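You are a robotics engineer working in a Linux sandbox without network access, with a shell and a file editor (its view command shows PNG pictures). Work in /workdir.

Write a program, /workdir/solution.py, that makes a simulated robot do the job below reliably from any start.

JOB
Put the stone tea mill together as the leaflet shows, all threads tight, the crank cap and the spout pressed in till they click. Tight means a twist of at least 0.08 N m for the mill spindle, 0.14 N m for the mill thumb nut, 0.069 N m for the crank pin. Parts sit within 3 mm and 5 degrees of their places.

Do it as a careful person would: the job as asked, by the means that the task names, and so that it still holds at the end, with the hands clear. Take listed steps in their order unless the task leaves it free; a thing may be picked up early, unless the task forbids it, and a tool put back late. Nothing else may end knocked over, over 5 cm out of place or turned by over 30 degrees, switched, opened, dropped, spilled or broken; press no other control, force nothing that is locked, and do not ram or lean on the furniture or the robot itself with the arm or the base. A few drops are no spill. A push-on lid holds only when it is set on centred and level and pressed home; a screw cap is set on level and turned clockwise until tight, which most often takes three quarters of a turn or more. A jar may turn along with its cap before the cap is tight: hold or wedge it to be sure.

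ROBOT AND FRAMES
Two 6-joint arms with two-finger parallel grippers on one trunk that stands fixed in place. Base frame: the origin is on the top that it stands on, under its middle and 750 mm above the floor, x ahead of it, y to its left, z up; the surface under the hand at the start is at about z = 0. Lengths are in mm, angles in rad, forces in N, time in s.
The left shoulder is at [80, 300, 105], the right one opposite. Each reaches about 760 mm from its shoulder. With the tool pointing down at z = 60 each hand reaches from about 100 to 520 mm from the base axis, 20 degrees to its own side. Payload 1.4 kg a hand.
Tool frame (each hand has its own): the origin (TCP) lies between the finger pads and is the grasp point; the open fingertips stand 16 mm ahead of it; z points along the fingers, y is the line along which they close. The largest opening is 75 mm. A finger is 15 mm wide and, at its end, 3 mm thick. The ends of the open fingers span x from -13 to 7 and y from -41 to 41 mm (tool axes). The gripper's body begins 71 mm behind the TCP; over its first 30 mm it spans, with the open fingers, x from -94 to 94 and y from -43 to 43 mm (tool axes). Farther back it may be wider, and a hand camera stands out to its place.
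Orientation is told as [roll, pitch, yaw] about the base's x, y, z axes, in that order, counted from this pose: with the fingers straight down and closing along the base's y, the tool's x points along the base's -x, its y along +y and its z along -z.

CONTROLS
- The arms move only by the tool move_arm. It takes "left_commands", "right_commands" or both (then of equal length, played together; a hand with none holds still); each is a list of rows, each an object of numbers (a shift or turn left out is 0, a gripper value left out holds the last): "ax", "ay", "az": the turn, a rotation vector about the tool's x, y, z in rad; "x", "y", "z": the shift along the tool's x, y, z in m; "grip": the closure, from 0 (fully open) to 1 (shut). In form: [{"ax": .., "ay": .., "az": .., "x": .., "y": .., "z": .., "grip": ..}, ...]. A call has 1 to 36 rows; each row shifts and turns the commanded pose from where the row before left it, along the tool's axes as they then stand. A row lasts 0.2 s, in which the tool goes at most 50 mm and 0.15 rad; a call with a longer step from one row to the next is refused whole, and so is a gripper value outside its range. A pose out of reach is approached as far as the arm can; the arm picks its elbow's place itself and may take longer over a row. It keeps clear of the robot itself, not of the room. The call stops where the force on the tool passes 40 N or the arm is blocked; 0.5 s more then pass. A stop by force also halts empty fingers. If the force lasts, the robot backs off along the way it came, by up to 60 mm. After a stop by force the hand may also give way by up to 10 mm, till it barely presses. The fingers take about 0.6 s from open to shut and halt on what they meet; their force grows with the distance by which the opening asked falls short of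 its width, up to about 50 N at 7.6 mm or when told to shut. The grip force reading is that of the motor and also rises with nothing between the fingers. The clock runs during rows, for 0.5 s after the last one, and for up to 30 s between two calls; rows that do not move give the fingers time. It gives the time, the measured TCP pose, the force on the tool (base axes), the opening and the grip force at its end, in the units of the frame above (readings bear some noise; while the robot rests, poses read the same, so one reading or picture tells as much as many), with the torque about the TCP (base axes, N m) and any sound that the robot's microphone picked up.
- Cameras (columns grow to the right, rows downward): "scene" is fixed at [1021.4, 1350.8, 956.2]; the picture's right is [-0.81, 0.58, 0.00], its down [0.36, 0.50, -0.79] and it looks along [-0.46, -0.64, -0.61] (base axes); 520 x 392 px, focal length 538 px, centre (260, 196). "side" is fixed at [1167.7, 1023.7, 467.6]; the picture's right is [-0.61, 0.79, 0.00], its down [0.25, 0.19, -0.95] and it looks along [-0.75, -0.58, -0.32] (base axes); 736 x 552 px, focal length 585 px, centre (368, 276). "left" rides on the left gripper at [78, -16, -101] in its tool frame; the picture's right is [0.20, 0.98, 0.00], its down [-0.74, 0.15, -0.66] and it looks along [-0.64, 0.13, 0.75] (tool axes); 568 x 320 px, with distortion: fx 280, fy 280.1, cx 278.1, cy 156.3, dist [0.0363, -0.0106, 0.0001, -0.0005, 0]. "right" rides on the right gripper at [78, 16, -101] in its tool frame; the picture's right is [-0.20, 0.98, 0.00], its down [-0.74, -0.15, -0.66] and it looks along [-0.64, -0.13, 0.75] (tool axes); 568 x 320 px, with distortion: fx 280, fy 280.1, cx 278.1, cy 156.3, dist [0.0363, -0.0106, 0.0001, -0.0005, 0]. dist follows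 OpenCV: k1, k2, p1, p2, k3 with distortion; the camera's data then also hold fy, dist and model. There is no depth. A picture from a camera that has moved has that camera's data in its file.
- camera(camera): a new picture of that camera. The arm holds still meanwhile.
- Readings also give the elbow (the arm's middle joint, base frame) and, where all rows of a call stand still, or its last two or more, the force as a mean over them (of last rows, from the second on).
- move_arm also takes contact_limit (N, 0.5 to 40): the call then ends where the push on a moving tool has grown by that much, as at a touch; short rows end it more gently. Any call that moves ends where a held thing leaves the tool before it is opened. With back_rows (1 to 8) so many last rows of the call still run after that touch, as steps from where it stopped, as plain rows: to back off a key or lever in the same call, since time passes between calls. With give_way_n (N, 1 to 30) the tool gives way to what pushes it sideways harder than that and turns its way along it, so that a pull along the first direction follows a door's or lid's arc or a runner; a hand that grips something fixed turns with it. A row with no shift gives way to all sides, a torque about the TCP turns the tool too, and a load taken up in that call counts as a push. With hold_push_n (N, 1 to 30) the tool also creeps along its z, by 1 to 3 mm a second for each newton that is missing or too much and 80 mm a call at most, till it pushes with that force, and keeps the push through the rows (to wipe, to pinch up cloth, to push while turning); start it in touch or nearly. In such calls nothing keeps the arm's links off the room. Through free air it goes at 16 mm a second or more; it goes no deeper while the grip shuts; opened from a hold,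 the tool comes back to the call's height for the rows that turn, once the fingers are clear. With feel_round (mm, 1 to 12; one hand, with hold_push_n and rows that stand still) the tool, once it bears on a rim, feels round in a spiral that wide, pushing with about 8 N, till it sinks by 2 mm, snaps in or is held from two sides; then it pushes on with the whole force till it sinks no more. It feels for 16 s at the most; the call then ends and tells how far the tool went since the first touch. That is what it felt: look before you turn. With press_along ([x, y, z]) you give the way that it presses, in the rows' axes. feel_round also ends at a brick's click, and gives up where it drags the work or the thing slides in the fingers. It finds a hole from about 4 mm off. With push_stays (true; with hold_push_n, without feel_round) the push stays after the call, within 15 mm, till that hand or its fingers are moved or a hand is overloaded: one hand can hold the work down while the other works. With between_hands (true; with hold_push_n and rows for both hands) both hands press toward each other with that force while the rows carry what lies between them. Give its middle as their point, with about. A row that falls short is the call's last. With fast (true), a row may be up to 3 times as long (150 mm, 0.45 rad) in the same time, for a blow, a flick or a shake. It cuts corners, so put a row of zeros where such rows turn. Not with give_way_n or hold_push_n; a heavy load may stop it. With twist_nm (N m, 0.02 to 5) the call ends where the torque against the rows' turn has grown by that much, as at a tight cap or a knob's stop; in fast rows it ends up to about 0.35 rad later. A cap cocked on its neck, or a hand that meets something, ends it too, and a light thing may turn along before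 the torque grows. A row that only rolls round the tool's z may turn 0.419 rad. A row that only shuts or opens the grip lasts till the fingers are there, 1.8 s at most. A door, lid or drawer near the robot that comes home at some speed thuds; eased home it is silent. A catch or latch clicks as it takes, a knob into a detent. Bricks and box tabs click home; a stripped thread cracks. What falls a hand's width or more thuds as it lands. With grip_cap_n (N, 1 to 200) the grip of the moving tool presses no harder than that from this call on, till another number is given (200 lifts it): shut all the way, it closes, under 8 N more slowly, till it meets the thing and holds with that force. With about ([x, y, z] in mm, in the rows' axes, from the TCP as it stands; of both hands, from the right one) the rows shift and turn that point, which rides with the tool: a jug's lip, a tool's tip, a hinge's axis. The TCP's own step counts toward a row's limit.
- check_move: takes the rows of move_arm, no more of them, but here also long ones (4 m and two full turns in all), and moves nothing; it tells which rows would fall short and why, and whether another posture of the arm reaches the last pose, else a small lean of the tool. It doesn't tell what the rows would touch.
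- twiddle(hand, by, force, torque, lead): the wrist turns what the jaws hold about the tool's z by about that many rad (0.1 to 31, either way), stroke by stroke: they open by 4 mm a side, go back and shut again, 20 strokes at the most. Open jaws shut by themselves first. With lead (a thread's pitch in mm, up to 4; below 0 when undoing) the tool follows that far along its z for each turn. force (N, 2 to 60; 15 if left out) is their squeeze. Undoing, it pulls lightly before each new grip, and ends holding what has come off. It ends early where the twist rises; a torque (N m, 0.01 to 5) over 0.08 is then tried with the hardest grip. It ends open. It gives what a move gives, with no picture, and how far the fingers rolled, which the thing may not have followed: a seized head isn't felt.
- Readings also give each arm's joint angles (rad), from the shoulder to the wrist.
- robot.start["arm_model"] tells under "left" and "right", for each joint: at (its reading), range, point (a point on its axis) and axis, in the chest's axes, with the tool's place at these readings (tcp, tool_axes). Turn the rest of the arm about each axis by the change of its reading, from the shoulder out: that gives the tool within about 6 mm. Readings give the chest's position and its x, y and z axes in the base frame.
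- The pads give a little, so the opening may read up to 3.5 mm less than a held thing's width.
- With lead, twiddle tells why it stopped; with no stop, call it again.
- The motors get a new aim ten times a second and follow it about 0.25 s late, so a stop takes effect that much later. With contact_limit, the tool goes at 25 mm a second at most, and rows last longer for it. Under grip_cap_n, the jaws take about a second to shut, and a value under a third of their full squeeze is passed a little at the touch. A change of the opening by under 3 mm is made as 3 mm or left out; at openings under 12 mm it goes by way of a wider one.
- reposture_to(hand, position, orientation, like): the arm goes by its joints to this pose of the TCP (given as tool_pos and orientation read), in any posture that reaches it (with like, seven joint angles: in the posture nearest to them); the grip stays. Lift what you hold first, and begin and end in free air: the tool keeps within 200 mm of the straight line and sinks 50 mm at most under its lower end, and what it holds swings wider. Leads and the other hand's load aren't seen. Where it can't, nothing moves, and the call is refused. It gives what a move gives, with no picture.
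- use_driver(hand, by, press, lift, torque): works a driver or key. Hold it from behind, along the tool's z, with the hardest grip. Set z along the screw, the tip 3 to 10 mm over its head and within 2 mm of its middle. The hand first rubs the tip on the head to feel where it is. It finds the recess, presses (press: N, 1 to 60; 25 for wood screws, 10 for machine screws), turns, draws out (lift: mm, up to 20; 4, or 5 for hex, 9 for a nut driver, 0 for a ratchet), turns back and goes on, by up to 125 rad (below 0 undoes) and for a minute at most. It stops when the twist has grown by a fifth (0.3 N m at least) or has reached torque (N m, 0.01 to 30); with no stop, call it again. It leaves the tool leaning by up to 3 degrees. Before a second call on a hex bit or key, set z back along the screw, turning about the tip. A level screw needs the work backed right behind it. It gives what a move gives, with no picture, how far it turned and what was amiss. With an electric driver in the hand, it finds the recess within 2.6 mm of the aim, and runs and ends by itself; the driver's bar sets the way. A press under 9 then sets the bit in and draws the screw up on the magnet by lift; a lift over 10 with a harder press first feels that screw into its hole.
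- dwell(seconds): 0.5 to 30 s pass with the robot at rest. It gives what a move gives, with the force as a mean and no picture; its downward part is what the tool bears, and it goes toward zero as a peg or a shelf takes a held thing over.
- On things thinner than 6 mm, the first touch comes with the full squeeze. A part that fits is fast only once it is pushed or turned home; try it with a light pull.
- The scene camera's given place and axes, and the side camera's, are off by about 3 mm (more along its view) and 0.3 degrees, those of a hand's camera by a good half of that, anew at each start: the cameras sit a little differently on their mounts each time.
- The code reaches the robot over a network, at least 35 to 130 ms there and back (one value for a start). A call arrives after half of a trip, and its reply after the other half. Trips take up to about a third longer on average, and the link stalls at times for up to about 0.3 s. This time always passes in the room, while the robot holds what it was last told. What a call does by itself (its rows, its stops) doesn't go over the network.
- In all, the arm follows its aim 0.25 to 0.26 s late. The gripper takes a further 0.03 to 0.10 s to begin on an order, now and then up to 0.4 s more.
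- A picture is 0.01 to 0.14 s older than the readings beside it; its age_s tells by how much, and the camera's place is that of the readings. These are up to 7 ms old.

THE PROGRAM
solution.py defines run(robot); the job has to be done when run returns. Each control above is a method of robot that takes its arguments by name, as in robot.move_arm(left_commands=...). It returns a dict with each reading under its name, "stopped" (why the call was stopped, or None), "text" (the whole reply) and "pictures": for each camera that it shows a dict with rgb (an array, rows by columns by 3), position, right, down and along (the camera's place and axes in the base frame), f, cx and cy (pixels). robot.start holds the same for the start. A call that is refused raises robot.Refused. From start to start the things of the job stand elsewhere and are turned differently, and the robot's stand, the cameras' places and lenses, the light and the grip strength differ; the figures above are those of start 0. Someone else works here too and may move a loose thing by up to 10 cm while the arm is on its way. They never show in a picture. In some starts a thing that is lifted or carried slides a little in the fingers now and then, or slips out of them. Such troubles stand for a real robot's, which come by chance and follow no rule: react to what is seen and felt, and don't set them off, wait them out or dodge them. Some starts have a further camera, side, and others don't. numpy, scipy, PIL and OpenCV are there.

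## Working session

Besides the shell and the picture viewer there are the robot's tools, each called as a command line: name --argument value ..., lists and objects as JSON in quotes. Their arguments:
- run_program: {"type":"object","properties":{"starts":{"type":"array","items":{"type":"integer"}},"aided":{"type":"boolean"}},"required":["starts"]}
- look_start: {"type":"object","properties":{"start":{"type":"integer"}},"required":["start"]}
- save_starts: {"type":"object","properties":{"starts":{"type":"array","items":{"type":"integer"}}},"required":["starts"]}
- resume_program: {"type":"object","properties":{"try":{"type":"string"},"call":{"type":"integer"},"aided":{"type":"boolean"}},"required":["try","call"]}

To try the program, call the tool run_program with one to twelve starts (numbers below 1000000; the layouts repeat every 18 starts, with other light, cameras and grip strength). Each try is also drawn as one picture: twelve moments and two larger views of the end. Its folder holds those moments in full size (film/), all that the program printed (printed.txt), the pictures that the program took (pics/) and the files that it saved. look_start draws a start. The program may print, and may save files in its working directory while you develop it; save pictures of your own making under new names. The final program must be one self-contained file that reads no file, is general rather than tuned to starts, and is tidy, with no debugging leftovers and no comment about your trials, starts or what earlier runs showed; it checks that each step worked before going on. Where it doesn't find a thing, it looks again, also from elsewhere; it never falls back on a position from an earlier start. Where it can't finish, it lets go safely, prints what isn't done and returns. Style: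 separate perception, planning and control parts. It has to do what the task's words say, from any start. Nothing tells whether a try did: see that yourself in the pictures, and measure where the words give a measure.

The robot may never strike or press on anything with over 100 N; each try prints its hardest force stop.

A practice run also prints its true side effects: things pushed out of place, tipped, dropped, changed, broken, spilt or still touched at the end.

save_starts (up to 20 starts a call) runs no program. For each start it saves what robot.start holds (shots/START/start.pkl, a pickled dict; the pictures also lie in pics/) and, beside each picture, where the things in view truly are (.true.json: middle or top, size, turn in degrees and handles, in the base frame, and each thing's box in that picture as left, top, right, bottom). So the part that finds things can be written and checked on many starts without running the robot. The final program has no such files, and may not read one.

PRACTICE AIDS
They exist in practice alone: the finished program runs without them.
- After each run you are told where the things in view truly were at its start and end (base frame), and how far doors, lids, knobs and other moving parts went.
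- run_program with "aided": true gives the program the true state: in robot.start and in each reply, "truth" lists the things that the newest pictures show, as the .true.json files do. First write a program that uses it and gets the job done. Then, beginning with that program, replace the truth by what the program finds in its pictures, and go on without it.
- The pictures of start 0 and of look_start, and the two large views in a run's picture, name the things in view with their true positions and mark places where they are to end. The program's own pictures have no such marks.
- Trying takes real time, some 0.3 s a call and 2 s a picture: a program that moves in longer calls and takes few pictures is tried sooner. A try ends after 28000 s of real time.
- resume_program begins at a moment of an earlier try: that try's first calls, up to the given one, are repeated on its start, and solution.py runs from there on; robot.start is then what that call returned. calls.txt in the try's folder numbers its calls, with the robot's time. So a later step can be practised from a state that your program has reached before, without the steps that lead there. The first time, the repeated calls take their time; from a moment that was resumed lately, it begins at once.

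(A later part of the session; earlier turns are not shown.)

```bash
cd /workdir && cat src/40_planning.py
```

```text
# ======================================================================================================
# Planning
# ======================================================================================================

@dataclass(frozen=True)
class Step:
    """One step of the leaflet. The heights clear, mouth and rest count from the part's seat."""

    name: str
    host: str           # what the part goes on
    seat: tuple         # its place in the host's frame
    width: float        # across the fingers
    tip: float          # the fingertips stay so far above its foot
    clear: float        # from this height it comes straight down
    mouth: float        # here the close fit begins
    rest: float = 0.0   # here it stops when only set on
    force: float = 35.0
    finish: str = ""
    weight: float = 0.0


STEPS = (
    Step("mill spindle", "mill base", (0, 0, 100), 13.7, 18, 30, 10.2, 6, 45, "screw"),
    Step("brass sleeve", "mill spindle", (0, 0, 0), 21.5, 16, 72, 45),
    Step("runner stone", "mill spindle", (0, 0, 0), 42.6, 33, 72, 40, force=200, finish="align", weight=5.9),
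    Step("mill thumb nut", "mill spindle", (0, 0, 46), 26, 2.5, 32, 13.3, 6, 35, "screw"),
    Step("crank pin", "crank", (-80.6, 0, 24), 11.8, 28, 30, 11, 6, 38, "screw"),
    Step("crank grip", "crank pin", (0, 0, 12.3), 23.6, 20, 66, 44),
    Step("crank cap", "crank pin", (0, 0, 56.1), 19.6, 2, 28, 9, 2, 30, "press"),
    Step("copper hopper", "runner stone", (0, 0, 31.1), 60, 29, 45, 15, force=25),
    Step("hopper lid", "copper hopper", (0, 0, 43), 19.6, 18, 25, 7, force=25),
    Step("powder bowl", "mill base", (124, 0, 12), 58, 17, 64, 5.5, force=30),
    Step("powder sieve", "powder bowl", (0, 0, 27.5), 58, 7.5, 25, 6, force=25),
    Step(SPOUT, "mill base", (82.5, 0, 63.3), 22, 1.5, 26, 16, 2, 30, "press"),
)

PAD, TIP = np.array([-2.5, 0.0, 6.0]), np.array([1.0, 0.0, 15.2])
POLE = [(0, 0, 25, 58)] + [(12 - 0.3 * z, 0, z, 36) for z in range(75, 650, 45)]
LEANS = np.arange(5, 56, 10) * DEG
AZIMUTHS = np.arange(-180, 180, 15) * DEG
LEAST_ROOM, LEAST_MARGIN = 3.0, 0.05


def hold(tip, lean):
    """The tool's pose in a part's frame, leaning over from -x, with the fingertips at the height tip."""
    height = tip + 9.2 * np.cos(lean) + (8.8 if lean > 0 else 1.8) * abs(np.sin(lean))
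    return pose(turn((0, -lean, 0)) @ DOWN, (0, 0, height)) @ shift(*-PAD)


def spins(angles):
    return np.array([upright(yaw=angle) for angle in angles])


def opening(step):
    return min(step.width + 24, FULL_GAP)


def release(step):
    return min(step.width + 14, FULL_GAP)


def arm_pose(arm, heading, radius, height, lean):
    """A tool's pose in the plane of the arm; the heading counts away from the robot's middle."""
    side = np.sign(arm.kinematics.base[1])
    return upright(*arm.kinematics.base, 0, side * heading) @ pose(turn((0, -lean, 0)) @ DOWN, (radius, 0, height))


def rest_pose(arm):
    return arm_pose(arm, 20 * DEG, 290, 330, 50 * DEG)


def lookouts(arm):
    """Poses high over the table from which the hand's camera looks down."""
    poses = []
    for place in ((230, 250, 22 * DEG), (280, 280, 30 * DEG), (280, 340, 42 * DEG), (280, 400, 55 * DEG),
                  (350, 400, 55 * DEG)):
        angles = arm.kinematics.solve(arm_pose(arm, 0, *place))[0]
        for wrist in itertools.product((-45, -25, 0, 25, 45), (-105, -80, -50, 0, 50, 80, 105)):
            poses.append(arm.kinematics.forward(angles + np.r_[0, 0, 0, 0, wrist] * DEG)[0])
    base = shift(*arm.kinematics.base)
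    headings = spins(np.arange(-75, 76, 15) * DEG)[:, None]
    return (base @ headings @ inverse(base) @ np.array(poses)).reshape(-1, 4, 4)


def table_points(arms, step=30):
    """Points spread over the table where an arm reaches."""
    x, y = np.mgrid[-20:700:step, -950:951:step].reshape(2, -1)
    radius = np.min([np.hypot(x - arm.kinematics.base[0], y - arm.kinematics.base[1]) for arm in arms], 0)
    return np.c_[x, y, 0 * x + 20.0][(radius > 100) & (radius < 620) & (np.hypot(x, y) > 80)]


class Room:
    """What one arm has to keep clear of while the other rests. What it carries counts as part of the hand."""

    def __init__(self, scene, arm, other, ignore=()):
        self.arm = arm
        things = [thing for thing in scene.known if thing not in ignore]
        self.load = [carry(inverse(arm.pose) @ thing.pose, thing.corners) for thing in things
                     if thing.rides_on(arm.tool)]
        self.solids = [(thing.shape, inverse(thing.pose), carry(thing.pose, thing.middle), thing.size)
                       for thing in things if not thing.rides_on(arm.tool)]
        hand, parked = hand_spheres(FULL_GAP, other.mount), rest_pose(other)
        hand = hand[hand[:, 3] > 10]
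        self.robot = np.vstack([POLE, other.kinematics.spheres(other.kinematics.solve(parked[None])[0])[0],
                                np.c_[carry(parked, hand[:, :3]), hand[:, 3] + 10],
                                [(*parked[:3, 3], 60), (*other.kinematics.base, 60, 80)]])
        self.stand = np.array([(*arm.kinematics.base, z, 60) for z in (20, 70, 120)])

    def judge(self, tools, gap, carried=False):
        """For each pose: the room left round hand and arm (mm), and the joints' margin (rad)."""
        angles, margin = self.arm.tool.angles_for(tools)
        room, reached = np.zeros(len(tools)), np.flatnonzero(margin > -0.1)
        hand = hand_spheres(gap, self.arm.mount)
        hand = np.vstack([hand] + [np.c_[corners, np.zeros(len(corners))] for corners in self.load * carried])
        points = hand[:, :3] @ tools[reached, :3, :3].transpose(0, 2, 1) + tools[reached, None, :3, 3]
        links = self.arm.kinematics.spheres(angles[reached])
        points = np.concatenate([points, links[..., :3]], 1)
        radii = np.broadcast_to(np.r_[hand[:, 3], np.full(links.shape[1], 50.0)], points.shape[:2])
        free = points[..., 2] - radii
        for shape, to_local, middle, size in self.solids:
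            near = np.nonzero(((points - middle) ** 2).sum(-1) < (size + radii + 30) ** 2)
            if len(near[0]):
                local = carry(to_local, points[near])
                free[near] = np.minimum(free[near], np.min([s.distance(local) for s in shape], 0) - radii[near])
        bulk = np.flatnonzero(hand[:, 3] > 10)
        for spheres, own in ((self.robot, np.r_[bulk, len(hand):points.shape[1]]), (self.stand, bulk)):
            apart = np.linalg.norm(points[:, own, None] - spheres[:, :3], axis=-1) - spheres[:, 3]
            free[:, own] = np.minimum(free[:, own], apart.min(-1) - radii[:, own])
        room[reached] = free.min(1)
        return room, margin

    def cost(self, tools, gap, offsets):
        """How awkward each pose is, together with those that lie by the offsets above it and behind it."""
        shape, tools = tools.shape[:-2], tools.reshape(-1, 4, 4)
        cost, fit = np.full(len(tools), np.inf), np.arange(len(tools))
        least = np.full((2, len(tools)), np.inf)
        for rise, back in offsets:
            judged = self.judge(shift(z=rise) @ tools[fit] @ shift(z=-back), gap)
            least[:, fit] = np.minimum(least[:, fit], judged)
            fit = np.flatnonzero((least[0] >= LEAST_ROOM) & (least[1] >= LEAST_MARGIN))
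        roll = self.arm.tool.angles_for(tools[fit])[0][:, 5]
        cost[fit] = (4 / np.minimum(least[0, fit], 20)) ** 2 + (0.07 / least[1, fit]) ** 2 + 0.15 * roll ** 2
        return cost.reshape(shape)

    def route(self, goal, gap):
        """Ways through the joints' space to a pose, the best first, each as a list of true poses to pass."""
        start, ways = self.arm.pose, []
        for stops in itertools.product([start], self._exits(start, gap), self._exits(goal, gap), [goal]):
            angles = self.arm.tool.angles_for(np.array(stops))[0]
            ways.append((np.abs(np.diff(angles, axis=0)).max(1).sum(), stops, angles))
        tight = []
        for _, stops, angles in sorted(ways, key=lambda way: way[0]):
            tools = np.array([self.arm.kinematics.forward(a + share * (b - a))[0] for a, b in zip(angles, angles[1:])
                              for share in np.linspace(0, 1, 2 + int(np.abs(b - a).max() / 0.05))])
            drift = (start - tools[0], goal - tools[-1])
            tools += drift[0] + np.linspace(0, 1, len(tools))[:, None, None] * (drift[1] - drift[0])
            room = self.judge(tools, gap, carried=True)[0]
            from_ends = [np.linalg.norm(tools[:, :3, 3] - tools[end, :3, 3], axis=1) for end in (0, -1)]
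            wanted = np.minimum(25, np.minimum(room[0] + 0.3 * from_ends[0], room[-1] + 0.3 * from_ends[1]) - 3)
            shortfall = (wanted - room).max()
            if shortfall <= 0:
                yield stops[1:]
            elif room.min() >= min(room[0] - 1, room[-1] - 1, 8):
                tight.append((shortfall, stops[1:]))
        yield from (stops for _, stops in sorted(tight, key=lambda way: way[0]))

    def backed(self, tool, most):
        """The pose drawn back along the fingers, as far as the arm reaches."""
        options = np.array([tool @ shift(z=-back) for back in np.linspace(most, 10, 7)])
        return options[np.argmax(np.r_[self.arm.tool.angles_for(options[:-1])[1] > LEAST_MARGIN, True])]

    def _exits(self, tool, gap):
        """Poses by which to leave or to come to a pose: higher ones, tipped outward as far as the arm needs."""
        outward = unit(np.r_[tool[:2, 3] - self.arm.kinematics.base, 0])
        exits = [tool]
        for rise, out in itertools.product((70, 150, 250), (0, -100, 70)):
            place = tool[:3, 3] + rise * UP + out * outward
            options = np.array([pose(turn(np.cross(outward, UP) * tip) @ tool[:3, :3], place)
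                                for tip in np.arange(0, 0.9, 0.1)])
            room, margin = self.judge(options, gap)
            exits += list(options[(margin > LEAST_MARGIN) & (room > 10)][:1])
        return exits


@dataclass
class Transfer:
    """One carry of a part: the arm, the tool's pose in the part's frame, and where the part is put down on
    the way (None: it goes straight to its seat)."""

    cost: float
    arm: "Arm"
    grasp: np.ndarray
    stop: np.ndarray = None


class Planner:
    TAKE = ((0, 0), (0, 25), (0, 50), (30, 0))

    def __init__(self, scene, arms):
        self.scene, self.arms = scene, arms

    def room(self, arm, *ignore):
        other, = (one for one in self.arms if one is not arm)
        return Room(self.scene, arm, other, ignore)

    def viewpoint(self, points, seen, detail, active):
        """The arm and the pose whose picture adds most to how well (0 to 1) each point has been seen, and how
        well it shows each. detail is the wanted number of pixels to a millimetre."""
        options = []
        for arm in self.arms:
            tools = lookouts(arm)
            room, margin = self.room(arm).judge(tools, FULL_GAP)
            tools = tools[(room > 35) & (margin > 0.1)]
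            cameras = tools @ arm.mount
            quality = np.array([arm.lens.sharpness(camera, points) for camera in cameras]).clip(0, detail) / detail
            way = np.abs(arm.tool.angles_for(tools)[0] - arm.tool.angles).max(1) + 4 * (active not in (arm, None))
            gains = np.maximum(quality - seen, 0).sum(1) / (1 + way / 12)
            for k in np.argsort(-gains)[:12]:
                shown = quality[k] * self.scene.open_to(cameras[k, :3, 3], points)
                options.append((np.maximum(shown - seen, 0).sum() / (1 + way[k] / 12), arm, tools[k], shown))
        return max(options, key=lambda option: option[0])[1:]

    def seat(self, step):
        place = self.scene[step.host].pose @ shift(*step.seat)
        return upright(*place[:3, 3], yaw_of(self.scene["mill base"].pose))

    def _favour(self, arm):
        """The arm on the far side from the mill is less welcome."""
        return 0.5 * (arm.kinematics.base[1] * self.scene["mill base"].pose[1, 3] < 0)

    @staticmethod
    def _holds(step):
        """The tool's poses in a part's frame, and their demerits."""
        if step.name != SPOUT:
            return np.array([hold(step.tip, lean) for lean in LEANS]), (LEANS - 20 * DEG) ** 2
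        ways = list(itertools.product((17, 22, 27), (0, np.pi), np.arange(-35, 36, 5) * DEG))
        return (np.array([upright(along, yaw=yaw) @ hold(step.tip, lean) for along, yaw, lean in ways]),
                np.array([0.04 * (along - 17) + lean ** 2 for along, _, lean in ways]))

    @staticmethod
    def _turns(step, half_width=11):
        """The turns about its own axis with which a part may be taken or let go, and their demerits. The spout
        may be tipped sideways, raised so that its lower side stays clear, as it rights itself."""
        if step.name != SPOUT:
            return spins(AZIMUTHS), 0 * AZIMUTHS
        tips = np.arange(-35, 36, 5) * DEG
        return (np.array([shift(z=half_width * abs(np.sin(tip)) + 9 * np.cos(tip)) @ nudge([0, 0, 0, tip, 0, 0])
                          @ shift(z=-9) for tip in tips]), 12 * tips ** 2)

    def _landing_costs(self, room, step, holds):
        landings, demerits = self._turns(step)
        offsets = ((0, 0), (step.clear / 3, 0), (step.clear, 0), (0, 25))
        return demerits + room.cost(self.seat(step) @ landings @ holds[:, None], release(step), offsets)

    def landing(self, step, arm):
        """The best pose over its seat for the part as the arm holds it; None if there is none."""
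        thing = self.scene[step.name]
        costs = self._landing_costs(self.room(arm), step, inverse(thing.local)[None])[0]
        costs += 0.15 * np.abs(AZIMUTHS) if step.finish == "align" else 0
        return self._turns(step)[0][costs.argmin()] if np.isfinite(costs.min()) else None

    def transfer(self, step):
        """The best way to take a part to its seat or, failing that, to a spot from where there is one."""
        thing = self.scene[step.name]
        holds, demerits = self._holds(step)
        turns, doubts = self._turns(step, opening(step) / 2 + 2)
        rooms = [self.room(arm, thing) for arm in self.arms]
        takes = np.array([room.cost(thing.pose @ turns @ holds[:, None], opening(step), self.TAKE) for room in rooms])
        sets = np.array([self._landing_costs(room, step, holds) + self._favour(room.arm) for room in rooms])
        takes, sets = takes + demerits[:, None] + 8 * doubts, sets + demerits[:, None]
        total = takes[..., None] + sets[:, :, None]
        if step.finish == "align":
            total += 0.15 * np.abs(wrap(AZIMUTHS[:, None] - AZIMUTHS))
        a, h, t, _ = np.unravel_index(total.argmin(), total.shape)
        options = [Transfer(total.min(), self.arms[a], turns[t] @ holds[h])]
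        if total.min() > sets.min() + 2.5:
            options += itertools.islice(self._relays(step, rooms, turns, takes, sets.min(2)), 6)
        best = min(options, key=lambda option: option.cost)
        if not np.isfinite(best.cost):
            raise Trouble(f"no arm can bring the {step.name} to its place")
        return best

    def free_spots(self, thing):
        """Places on the table with room for a thing, those nearest to the mill first."""
        spots = table_points(self.arms, 45) * (1, 1, 0)
        radius = np.min([np.linalg.norm(spots[:, :2] - arm.kinematics.base, axis=1) for arm in self.arms], 0)
        spots = spots[(radius > 190) & (radius < 400) & (spots[:, 0] > 140) & (spots[:, 0] < 430)]
        for other in self.scene.known:
            if other is not thing and not other.rides_on(thing):
                local = carry(inverse(other.pose), spots + 10 * UP)
                spots = spots[np.min([solid.distance(local) for solid in other.shape], 0) > thing.size + 25]
        return spots[np.argsort(np.linalg.norm(spots - self.scene["mill base"].pose[:3, 3], axis=1))]

    def _relays(self, step, rooms, turns, takes, sets):
        """Carries that leave a part on the table, placed so that a second one reaches its seat."""
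        holds, firsts = self._holds(step)[0], takes.min(2)
        useful = np.isfinite(firsts) & (firsts <= np.sort(firsts, None)[:16].max())
        useful |= np.isfinite(sets) & (sets <= np.sort(sets, None)[:6].max())
        for spot in self.free_spots(self.scene[step.name]) if np.isfinite(firsts.min() + sets.min()) else ():
            stops = shift(*spot) @ spins(AZIMUTHS)
            costs = np.full((*useful.shape, len(stops)), np.inf)
            for room, cost, some in zip(rooms, costs, useful):
                cost[some] = room.cost(stops @ holds[some][:, None], opening(step), self.TAKE)
            second = (costs + sets[..., None]).min((0, 1))
            total = firsts[..., None] + costs + (second if step.name == SPOUT else second.min())
            a, h, s = np.unravel_index(total.argmin(), total.shape)
            if np.isfinite(total.min()):
                spin = turns[takes[a, h].argmin()]
                yield Transfer(total.min() + 1, self.arms[a], spin @ holds[h], stops[s] @ inverse(spin))

    def put_aside(self, step, arm):
        """A pose on the table to which the arm can bring the part that it holds."""
        thing, room = self.scene[step.name], self.room(arm)
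        stops = np.array([shift(*spot) for spot in self.free_spots(thing)])[:, None] @ spins(AZIMUTHS)
        costs = room.cost(stops @ inverse(thing.local), opening(step), self.TAKE)
        if not np.isfinite(costs.min()):
            raise Trouble(f"there is no room to put the {thing.name} down")
        return stops[np.unravel_index(costs.argmin(), costs.shape)]

    def poke(self, step):
        """The arm and the pose in which its shut fingertips stand on top of a part that is to be pressed in.
        On the spout they lie across both walls."""
        thing, options = self.scene[step.name], []
        point, azimuths = (0, 0, 16), AZIMUTHS
        if step.name == SPOUT:
            point, azimuths = (-3, 0, 12), np.array([-110, -100, -90, -80, -70, 70, 80, 90, 100, 110]) * DEG
        ways = list(itertools.product(azimuths, np.arange(5, 41, 5) * DEG, np.arange(-30, 31, 10) * DEG))
        tools = self.seat(step) @ shift(*point) @ np.array(
            [upright(yaw=azimuth) @ nudge([0, 0, 0, side, 0, 0]) @ pose(turn((0, -lean, 0)) @ DOWN) @ shift(*-TIP)
             for azimuth, lean, side in ways])
        demerits = np.array([3 * (lean - 20 * DEG) ** 2 + 3 * side ** 2 for _, lean, side in ways])
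        for arm in self.arms:
            costs = demerits + self.room(arm, thing).cost(tools, 0, ((4, 0), (20, 0), (20, 25)))
            options.append((costs.min() + self._favour(arm), arm, tools[costs.argmin()]))
        cost, arm, tool = min(options, key=lambda option: option[0])
        if not np.isfinite(cost):
            raise Trouble(f"no arm can press on the {thing.name}")
        return arm, tool

    def strokes(self, step):
        """The best way to turn a seated part: the arm, the lean, and the least and greatest azimuth."""
        thing, options = self.scene[step.name], []
        for arm in self.arms:
            room, place = self.room(arm, thing), thing.pose[:3, 3]
            x, y = place[:2] - arm.kinematics.base
            azimuths = np.arctan2(y, x) + np.arange(-95, 96, 5) * DEG
            for lean in np.arange(10, 51, 5) * DEG:
                tools = shift(*place) @ spins(azimuths) @ hold(step.tip, lean)
                fit = np.isfinite(room.cost(tools, step.width + 18, ((0, 0), (-step.rest / 2, 0), (8, 0))))
                fit &= np.isfinite(room.cost(tools[[len(tools) // 2]], step.width + 18, ((0, 35),)))
                ends = np.flatnonzero(np.diff(np.r_[0, fit, 0])).reshape(-1, 2)
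                bias = -1.4 * self._favour(arm) - 2 * lean
                options += [(azimuths[b - 1] - azimuths[a] + bias, arm, lean, azimuths[a + 1], azimuths[b - 2])
                            for a, b in ends if b - a > 8]
        if not options:
            raise Trouble(f"no arm can turn the {step.name}")
        return max(options, key=lambda option: option[0])[1:]
```

```bash
cd /workdir && cat src/50_control.py src/60_job.py
```

```text
# ======================================================================================================
# Control
# ======================================================================================================

class Arm:
    """One arm. Goals are true poses; the commands and readings behind them stay in here."""

    STIFFNESS = np.array([80, 80, 80, 10, 10, 10]) * 1000.0

    def __init__(self, robot, side, scene):
        self.robot, self.side = robot, side
        self.lift, self.lift_point, self.clicks = 0.0, PAD, 0
        self.reply = robot.start
        self.kinematics = Kinematics(robot.start, side)
        self.command = self._reading()
        self.tool = Tool(scene.estimate, self.kinematics, self.command)
        self.mount, self.pictures = inverse(self.command) @ picture_pose(robot.start["pictures"][side]), 1
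        self.camera = Frame(scene.estimate)
        self.camera.put(self.tool, self.mount, spread(1.5, 1.8, 0.004, 0.004))
        self.lens = View(robot.start["pictures"][side], self.camera, hand_shape(FULL_GAP))
        self.fingers = Thing(scene.estimate, "fingers", finger_shape(FULL_GAP))
        self.fingers.put(self.tool, np.eye(4), spread(0.2, 0.3, 0, 0))

    def sense(self, name):
        return np.array(self.reply[f"{self.side}_{name}"], float)

    def _reading(self):
        return pose(Rotation.from_euler("xyz", self.sense("orientation")).as_matrix() @ DOWN, self.sense("tool_pos"))

    @property
    def pose(self):
        return self.tool.pose

    @property
    def gap(self):
        return float(self.sense("finger_gap"))

    def view(self):
        picture = self.robot.camera(camera=self.side)["pictures"][self.side]
        self.pictures += 1
        self.mount = blend(self.mount, inverse(self._reading()) @ picture_pose(picture), 1 / self.pictures)
        self.tool.read(picture_pose(picture) @ inverse(self.mount))
        return View(picture, self.camera, hand_shape(self.gap))

    def _rows(self, commands):
        rows = []
        for before, after in zip([self.command] + commands, commands):
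            step = inverse(before) @ after
            values = np.r_[step[:3, 3] / 1000, turn_vector(step[:3, :3])]
            rows.append(dict(zip(("x", "y", "z", "ax", "ay", "az"), values.tolist())))
        return rows

    def attempt(self, commands, gaps=None, **options):
        """Send commanded poses, with finger openings by row number. Return why it stopped early, or None."""
        for first in range(0, len(commands), 36):
            batch = commands[first:first + 36]
            rows = self._rows(batch)
            for number, gap in (gaps or {}).items():
                if first <= number < first + 36:
                    rows[number - first]["grip"] = float(np.clip(1 - gap / FULL_GAP, 0, 1))
            self.reply = self.robot.move_arm(**{f"{self.side}_commands": rows}, **options)
            self.tool.read(self._reading())
            self.command = batch[-1]
            self.clicks += bool(re.search(r"heard:.*(click|snap)", self.reply["text"]))
            if self.reply["stopped"] or "out of reach" in self.reply["text"]:
                self.command = self.tool.reading
                return self.reply["stopped"] or "out of reach"
        return None

    def play(self, commands, gaps=None, **options):
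        why = self.attempt(commands, gaps, **options)
        if why:
            raise Trouble(f"the {self.side} arm stopped: {why}")

    def allows(self, commands):
        """Whether the robot would follow these commands all the way."""
        some = [commands[k] for k in np.unique(np.linspace(0, len(commands) - 1, 30).round().astype(int))]
        try:
            return "fall short" not in self.robot.check_move(**{f"{self.side}_commands": self._rows(some)})["text"]
        except self.robot.Refused:
            return True

    def open(self, gap):
        self.play([self.command], {0: gap})

    def close(self, force):
        self.play([self.command], {0: 0.0}, grip_cap_n=force)

    def _yield(self, angles, lift):
        """By how much the commands have to lead the joints for the hand to bear an upward force."""
        tool, points, axes = self.kinematics.forward(angles)
        return (np.cross(carry(tool, self.lift_point) - points, lift * UP) * axes).sum(1) / self.STIFFNESS

    def bearing(self, lift, point=None):
        """Commands by which the hand, where it is, takes up a weight (below 0: presses down) at a tool point."""
        angles = self.kinematics.solve(self.command)[0] - self._yield(self.tool.angles, self.lift)
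        self.lift, self.lift_point = lift, self.lift_point if point is None else point
        return straight(self.command, self.kinematics.forward(angles + self._yield(self.tool.angles, lift))[0], 8)

    def joint_path(self, stops):
        """Commands that pass the true poses, with the joints turning evenly in between."""
        angles = self.kinematics.solve(np.array([self.command] + [self.tool.reading_for(stop) for stop in stops]))[0]
        angles[1:] += [self._yield(row, self.lift) for row in angles[1:]]
        commands = []
        for a, b in zip(angles, angles[1:]):
            count = int(np.ceil(np.abs(b - a).max() / 0.14))
            while count:
                shares = np.r_[0, np.arange(count + 1) + 0.5, count + 1] / (count + 1)
                poses = [self.kinematics.forward(a + share * (b - a))[0] for share in shares]
                excess = max(max(length / 42, swing / 0.13) for length, swing in map(separation, poses, poses[1:]))
                if excess <= 1:
                    commands += poses[1:] if np.abs(b - a).max() > 0.005 else []
                    break
                count = int(np.ceil(count * excess))
        return commands or [self.command]

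    def command_for(self, goal):
        """The command that brings the hand to a true pose, if the arm lags behind it as it does now."""
        reading, wanted = self.tool.reading, self.tool.reading_for(goal)
        return pose(wanted[:3, :3] @ reading[:3, :3].T @ self.command[:3, :3],
                    self.command[:3, 3] + wanted[:3, 3] - reading[:3, 3])

    def go(self, goal, step=20.0, **options):
        """Move straight to a pose."""
        self.play(straight(self.command, self.command_for(goal), step), **options)

    def slide(self, offset, step=10.0, **options):
        self.play(straight(self.command, shift(*offset) @ self.command, step), **options)

    def settle(self, goal, point, across, along, tries=3):
        """Nudge the hand until a point of the tool is where it would be at the goal."""
        for _ in range(tries):
            miss = carry(goal, point) - carry(self.pose, point)
            if np.hypot(*miss[:2]) < across and abs(miss[2]) < along:
                break
            self.slide(miss * (1, 1, abs(miss[2]) > along))
# ======================================================================================================
# The job
# ======================================================================================================

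class Job:
    GOOD = 0.5
    SLIDE = np.array([2.0, 0.15, 2.5, 0.004, 0.04, 0.004])

    def __init__(self, robot):
        self.robot, self.scene = robot, Scene()
        self.arms = [Arm(robot, side, self.scene) for side in ("left", "right")]
        self.planner = Planner(self.scene, self.arms)
        self.mill, self.runner, self.crank = (self.scene[name] for name in ("mill base", "runner stone", "crank"))
        self.active = None

    # ---- looking -------------------------------------------------------------------------------------

    def calibrate(self, arm, view):
        """Fit the open fingers, which tells where the camera sits on the hand."""
        hand, view.hand, arm.fingers.shape = view.hand, None, finger_shape(arm.gap)
        self.scene.observe(view, [arm.fingers], 0.55)
        view.hand = hand

    def guesses(self, thing):
        """Allow for a slight chance move of a thing, and list the larger ones that it may have made."""
        if isinstance(thing.parent, Tool):
            thing.loosen(0.08 * self.SLIDE, shift(*PAD))
            return [partial(thing.loosen, self.SLIDE, shift(*PAD), np.r_[0, 0, 0, 0, swing, 0])
                    for swing in (0, 0.1, -0.1, 0.2, -0.2, 0.3, -0.3)]
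        if thing is self.crank:
            self.runner.loosen(spread(0, 0, 0, 0.02))
            return [partial(self.runner.loosen, spread(0, 0, 0, 0.05), None, np.r_[0, 0, 0, 0, 0, swing])
                    for swing in (0.1, -0.1, 0.22, -0.22, 0.34, -0.34)]
        thing.loosen(spread(0.5, 0.03, 0, 0.005 * (thing.name in TURNED)))
        return [partial(thing.loosen, spread(3.5, 0.1, 0, 0.03 * (thing.name in TURNED)))]

    def look(self, arm, *needed):
        """Take a picture and fit all that it shows; the needed things have to be found in it."""
        view = arm.view()
        guesses = {thing: self.guesses(thing) for thing in needed}
        self.scene.observe(view, [thing for thing in self.scene.in_view(view)
                                  if thing not in needed and not thing.rides_on(arm.tool)], self.GOOD)
        for thing in needed:
            held = thing.parent is arm.tool
            if self.scene.choose(view, thing, guesses[thing], 0.45) < (0.25 if held else 0.45):
                raise Trouble(f"the {thing.name} isn't where it was")
        return view

    def inspect(self, thing, *needed):
        """Look at a thing from a place that shows it well."""
        arm, tool, _ = self.planner.viewpoint(carry(thing.pose, thing.corners), 0, 1.5, self.active)
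        self.travel(arm, tool, FULL_GAP)
        return self.look(arm, thing, *needed)

    # ---- moving about --------------------------------------------------------------------------------

    def travel(self, arm, goal, gap=None):
        if self.active not in (None, arm):
            self.park()
        self.active = arm
        for stops in itertools.islice(self.planner.room(arm).route(goal, max(gap or 0, arm.gap)), 5):
            commands = arm.joint_path(stops)
            if arm.allows(commands):
                return arm.play(commands, {} if gap is None else {0: gap})
        raise Trouble(f"the {arm.side} arm has no clear way")

    def park(self):
        if self.active:
            self.travel(self.active, rest_pose(self.active))
        self.active = None

    def reach_for(self, arm, thing, grasp, gap):
        """Bring the open hand round a thing; grasp is the tool's pose in the thing's frame."""
        self.travel(arm, self.planner.room(arm).backed(thing.pose @ grasp, 70), gap)
        self.calibrate(arm, self.look(arm, thing))
        arm.go(thing.pose @ grasp @ shift(z=-26))
        self.look(arm, thing)
        arm.go(thing.pose @ grasp @ shift(z=-6))
        arm.go(thing.pose @ grasp)
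        arm.settle(thing.pose @ grasp, PAD, 1.3, 1.3, 2)

    def let_go(self, arm, gap):
        if arm.lift:
            arm.play(arm.bearing(0.0))
        arm.tool.load = 0.0
        arm.open(gap)
        arm.go(self.planner.room(arm).backed(arm.pose, 50), 15)

    # ---- carrying ------------------------------------------------------------------------------------

    def pick(self, step, arm, grasp):
        thing = self.scene[step.name]
        self.reach_for(arm, thing, grasp, opening(step))
        arm.close(step.force)
        if abs(arm.gap + 1 - step.width) > 4:
            raise Trouble(f"the fingers missed the {thing.name}")
        support, turned = thing.parent, thing.name in TURNED
        thing.hand_to(arm.tool, spread(0.4, 0.3, 0.01, 0))
        askew = np.arcsin(grasp[2, 1])
        thing.loosen(np.array([0, 1.5, 0, 0.01 + abs(askew) / 2, 0, 0.01]), shift(*PAD), np.r_[0, 0, 0, -askew / 2, 0, 0])
        thing.loosen(spread(0, 0, 0, 0.02 * turned))
        if support:
            support.loosen(spread(1.5, 0, 0, 0.02))
        arm.tool.load = step.weight / 6
        start, taut = arm.pose, arm.bearing(step.weight, carry(thing.local, (0, 0, thing.middle[2])))
        arm.play(taut + straight(taut[-1], shift(z=16) @ taut[-1], 4))
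        arm.go(shift(z=30) @ start)
        self.look(arm, thing)

    def put_down(self, step, arm, stop):
        """Leave the held part on the table."""
        thing = self.scene[step.name]
        self.travel(arm, shift(z=30) @ stop @ inverse(thing.local))
        self.look(arm, thing)
        arm.go(shift(z=8) @ stop @ inverse(thing.local))
        arm.slide((-3 - thing.pose[2, 3]) * UP, 4)
        thing.put(None, upright(*thing.pose[:2, 3], 0, yaw_of(thing.pose)),
                  spread(2.5, 0.3, 0.002, 0.03 * (thing.name in TURNED)))
        self.let_go(arm, release(step))

    def set_on(self, step, arm, landing):
        """Lower the held part onto its seat. Where it stops at the mouth, probe to either side."""
        thing, host = self.scene[step.name], self.scene[step.host]

        def goal(height, aside=0.0):
            tool = shift(z=height) @ self.planner.seat(step) @ landing @ inverse(thing.local)
            return shift(*aside * unit(tool[:3, 0] * (1, 1, 0))) @ tool

        def line_up(tool, tolerance):
            arm.go(tool)
            arm.settle(tool, thing.local[:3, 3], tolerance, 2.5)

        def height():
            return (thing.pose - self.planner.seat(step) @ landing)[2, 3]

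        self.travel(arm, goal(step.clear))
        self.look(arm, thing, self.mill, *[host] * (host is self.crank))
        if step.clear > step.mouth + 20:
            line_up(goal(step.clear - 4), 2.0)
        for aside in (0, 0, 1.5, -1.5, 3, -3):
            line_up(goal(step.mouth + 6), 1.5)
            self.look(arm, thing, *[host] * (host is self.crank))
            line_up(goal(step.mouth + 3, aside), 0.7)
            arm.slide((step.mouth - 8 - height()) * UP, 3)
            if height() < step.mouth - 2.2:
                break
        else:
            raise Trouble(f"the {thing.name} doesn't go on the {host.name}")
        arm.slide((step.rest - 4 - height()) * UP, 6)
        thing.hand_to(host, spread(0.7, 1.5, 0.015, 0.01 * (thing.name in TURNED)))
        self.let_go(arm, release(step))

    def misfit(self, step):
        """How far a part lies beside its seat and above it, and how much it tilts."""
        here = inverse(self.planner.seat(step)) @ self.scene[step.name].pose
        return np.hypot(*here[:2, 3]), here[2, 3], tilt_of(here)

    def bring(self, step):
        """Take a part to its seat, by way of the table where no single grasp serves."""
        thing = self.scene[step.name]
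        for _ in range(3):
            transfer = self.planner.transfer(step)
            arm = transfer.arm
            self.pick(step, arm, transfer.grasp)
            landing = self.planner.landing(step, arm) if transfer.stop is None else None
            if landing is not None:
                self.set_on(step, arm, landing)
                if tilt_of(landing) > 0.05:
                    thing.put(thing.parent, shift(*step.seat), np.array([1.5, 1.5, 1.5, 0.05, 0.02, 0.04]))
                return self.look(arm, thing)
            self.put_down(step, arm, self.planner.put_aside(step, arm) if transfer.stop is None else transfer.stop)
        raise Trouble(f"the {thing.name} doesn't get to its place")

    # ---- turning and pressing ------------------------------------------------------------------------

    @staticmethod
    def arc(arm, place, grasp, start, end, angle=0.14):
        """Commands that swing the hand round the upright axis through a place."""
        lag = (arm.command - arm.tool.reading)[2, 3]
        azimuths = np.linspace(start, end, 2 + int(abs(end - start) / angle))[1:]
        return [shift(z=lag) @ arm.tool.reading_for(upright(*place, azimuth) @ grasp) for azimuth in azimuths]

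    def screw(self, step):
        thing = self.scene[step.name]
        arm, lean, low, high = self.planner.strokes(step)
        gap, grasp = step.width + 18, hold(step.tip, lean)

        def tool(azimuth):
            return upright(*thing.pose[:3, 3], azimuth) @ grasp

        def azimuth():
            return low + wrap(yaw_of(arm.pose @ inverse(grasp)) - low + 0.5) - 0.5

        self.reach_for(arm, thing, inverse(thing.pose) @ tool((low + high) / 2), gap)
        start, firm = (low + high) / 2, 0
        for count in range(45):
            end = max(low, start - 0.45) if firm else low
            arm.close(step.force)
            why = arm.attempt([arm.command] + self.arc(arm, thing.pose[:3, 3], grasp, start, end),
                              **({} if firm else dict(twist_nm=0.12)))
            twist, turned = arm.sense("ft_torque")[2], start - azimuth()
            firm = firm + 1 if why or twist > 0.13 else 0
            if not firm:
                thing.nominal = shift(z=-0.9 * turned / (2 * np.pi)) @ thing.nominal
            if count % 4 == 0 or firm:
                thing.loosen(spread(0.3, 0.5, 0.005, 0))
                self.look(arm, *[self.crank] * (thing.parent is self.crank))
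            if firm >= 3:
                return self.let_go(arm, release(step))
            arm.open(gap)
            start = min(high, azimuth() + 0.45) if firm else high
            arm.play(straight(arm.command, arm.command_for(tool(azimuth())))
                     + self.arc(arm, thing.pose[:3, 3], grasp, azimuth(), start, 0.25), fast=True)
            arm.settle(tool(start), PAD, 2.2, 1.5, 1)
        raise Trouble(f"the {thing.name} doesn't get tight")

    def crank_miss(self):
        return wrap(yaw_of(self.mill.pose) - yaw_of(self.runner.pose))

    def align(self, step):
        """Turn the runner by its hub until the crank points away from the spout."""
        for _ in range(6):
            self.inspect(self.crank)
            miss = self.crank_miss()
            if abs(miss) < 2.5 * DEG:
                return
            arm, lean, low, high = self.planner.strokes(step)
            swing, middle, grasp = np.clip(miss, low - high, high - low), (low + high) / 2, hold(step.tip, lean)
            start, place = np.clip(middle, low - min(swing, 0), high - max(swing, 0)), self.runner.pose[:3, 3]
            self.reach_for(arm, self.runner, inverse(self.runner.pose) @ upright(*place, middle) @ grasp, opening(step))
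            arm.play([arm.command] + self.arc(arm, place, grasp, middle, start))
            arm.close(45)
            arm.play(self.arc(arm, place, grasp, start, start + swing))
            arm.open(opening(step))
            arm.play(self.arc(arm, place, grasp, start + swing, middle))
            self.runner.loosen(spread(0.3, 0.2, 0.003, 0.05), twist=np.r_[0, 0, 0, 0, 0, 0.93 * swing])
            self.let_go(arm, opening(step))
        raise Trouble("the crank doesn't turn")

    def press(self, step):
        """Push a part home with the shut fingertips, harder and harder until it clicks."""
        thing = self.scene[step.name]
        arm, tool = self.planner.poke(step)
        tool = inverse(self.planner.seat(step)) @ tool
        self.travel(arm, self.planner.room(arm).backed(shift(z=20) @ self.planner.seat(step) @ tool, 25), 0.0)
        self.look(arm, thing)
        arm.go(shift(z=14) @ self.planner.seat(step) @ tool)
        arm.settle(shift(z=14) @ self.planner.seat(step) @ tool, TIP, 1.0, 3)
        arm.go(self.planner.seat(step) @ tool, 5)
        clicks = arm.clicks
        for force in range(4, 37, 4):
            if arm.attempt(arm.bearing(-force, TIP)) or arm.clicks > clicks:
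                break
        arm.play(arm.bearing(0.0))
        arm.slide(20 * UP)
        arm.go(self.planner.room(arm).backed(arm.pose, 30))
        if arm.clicks == clicks:
            raise Trouble(f"the {thing.name} doesn't click")

    # ---- the steps -----------------------------------------------------------------------------------

    def fit(self, step):
        self.bring(step)
        if step.finish:
            getattr(self, step.finish)(step)

    def rise(self):
        for arm in self.arms:
            arm.play(straight(arm.command, rest_pose(arm)))
```

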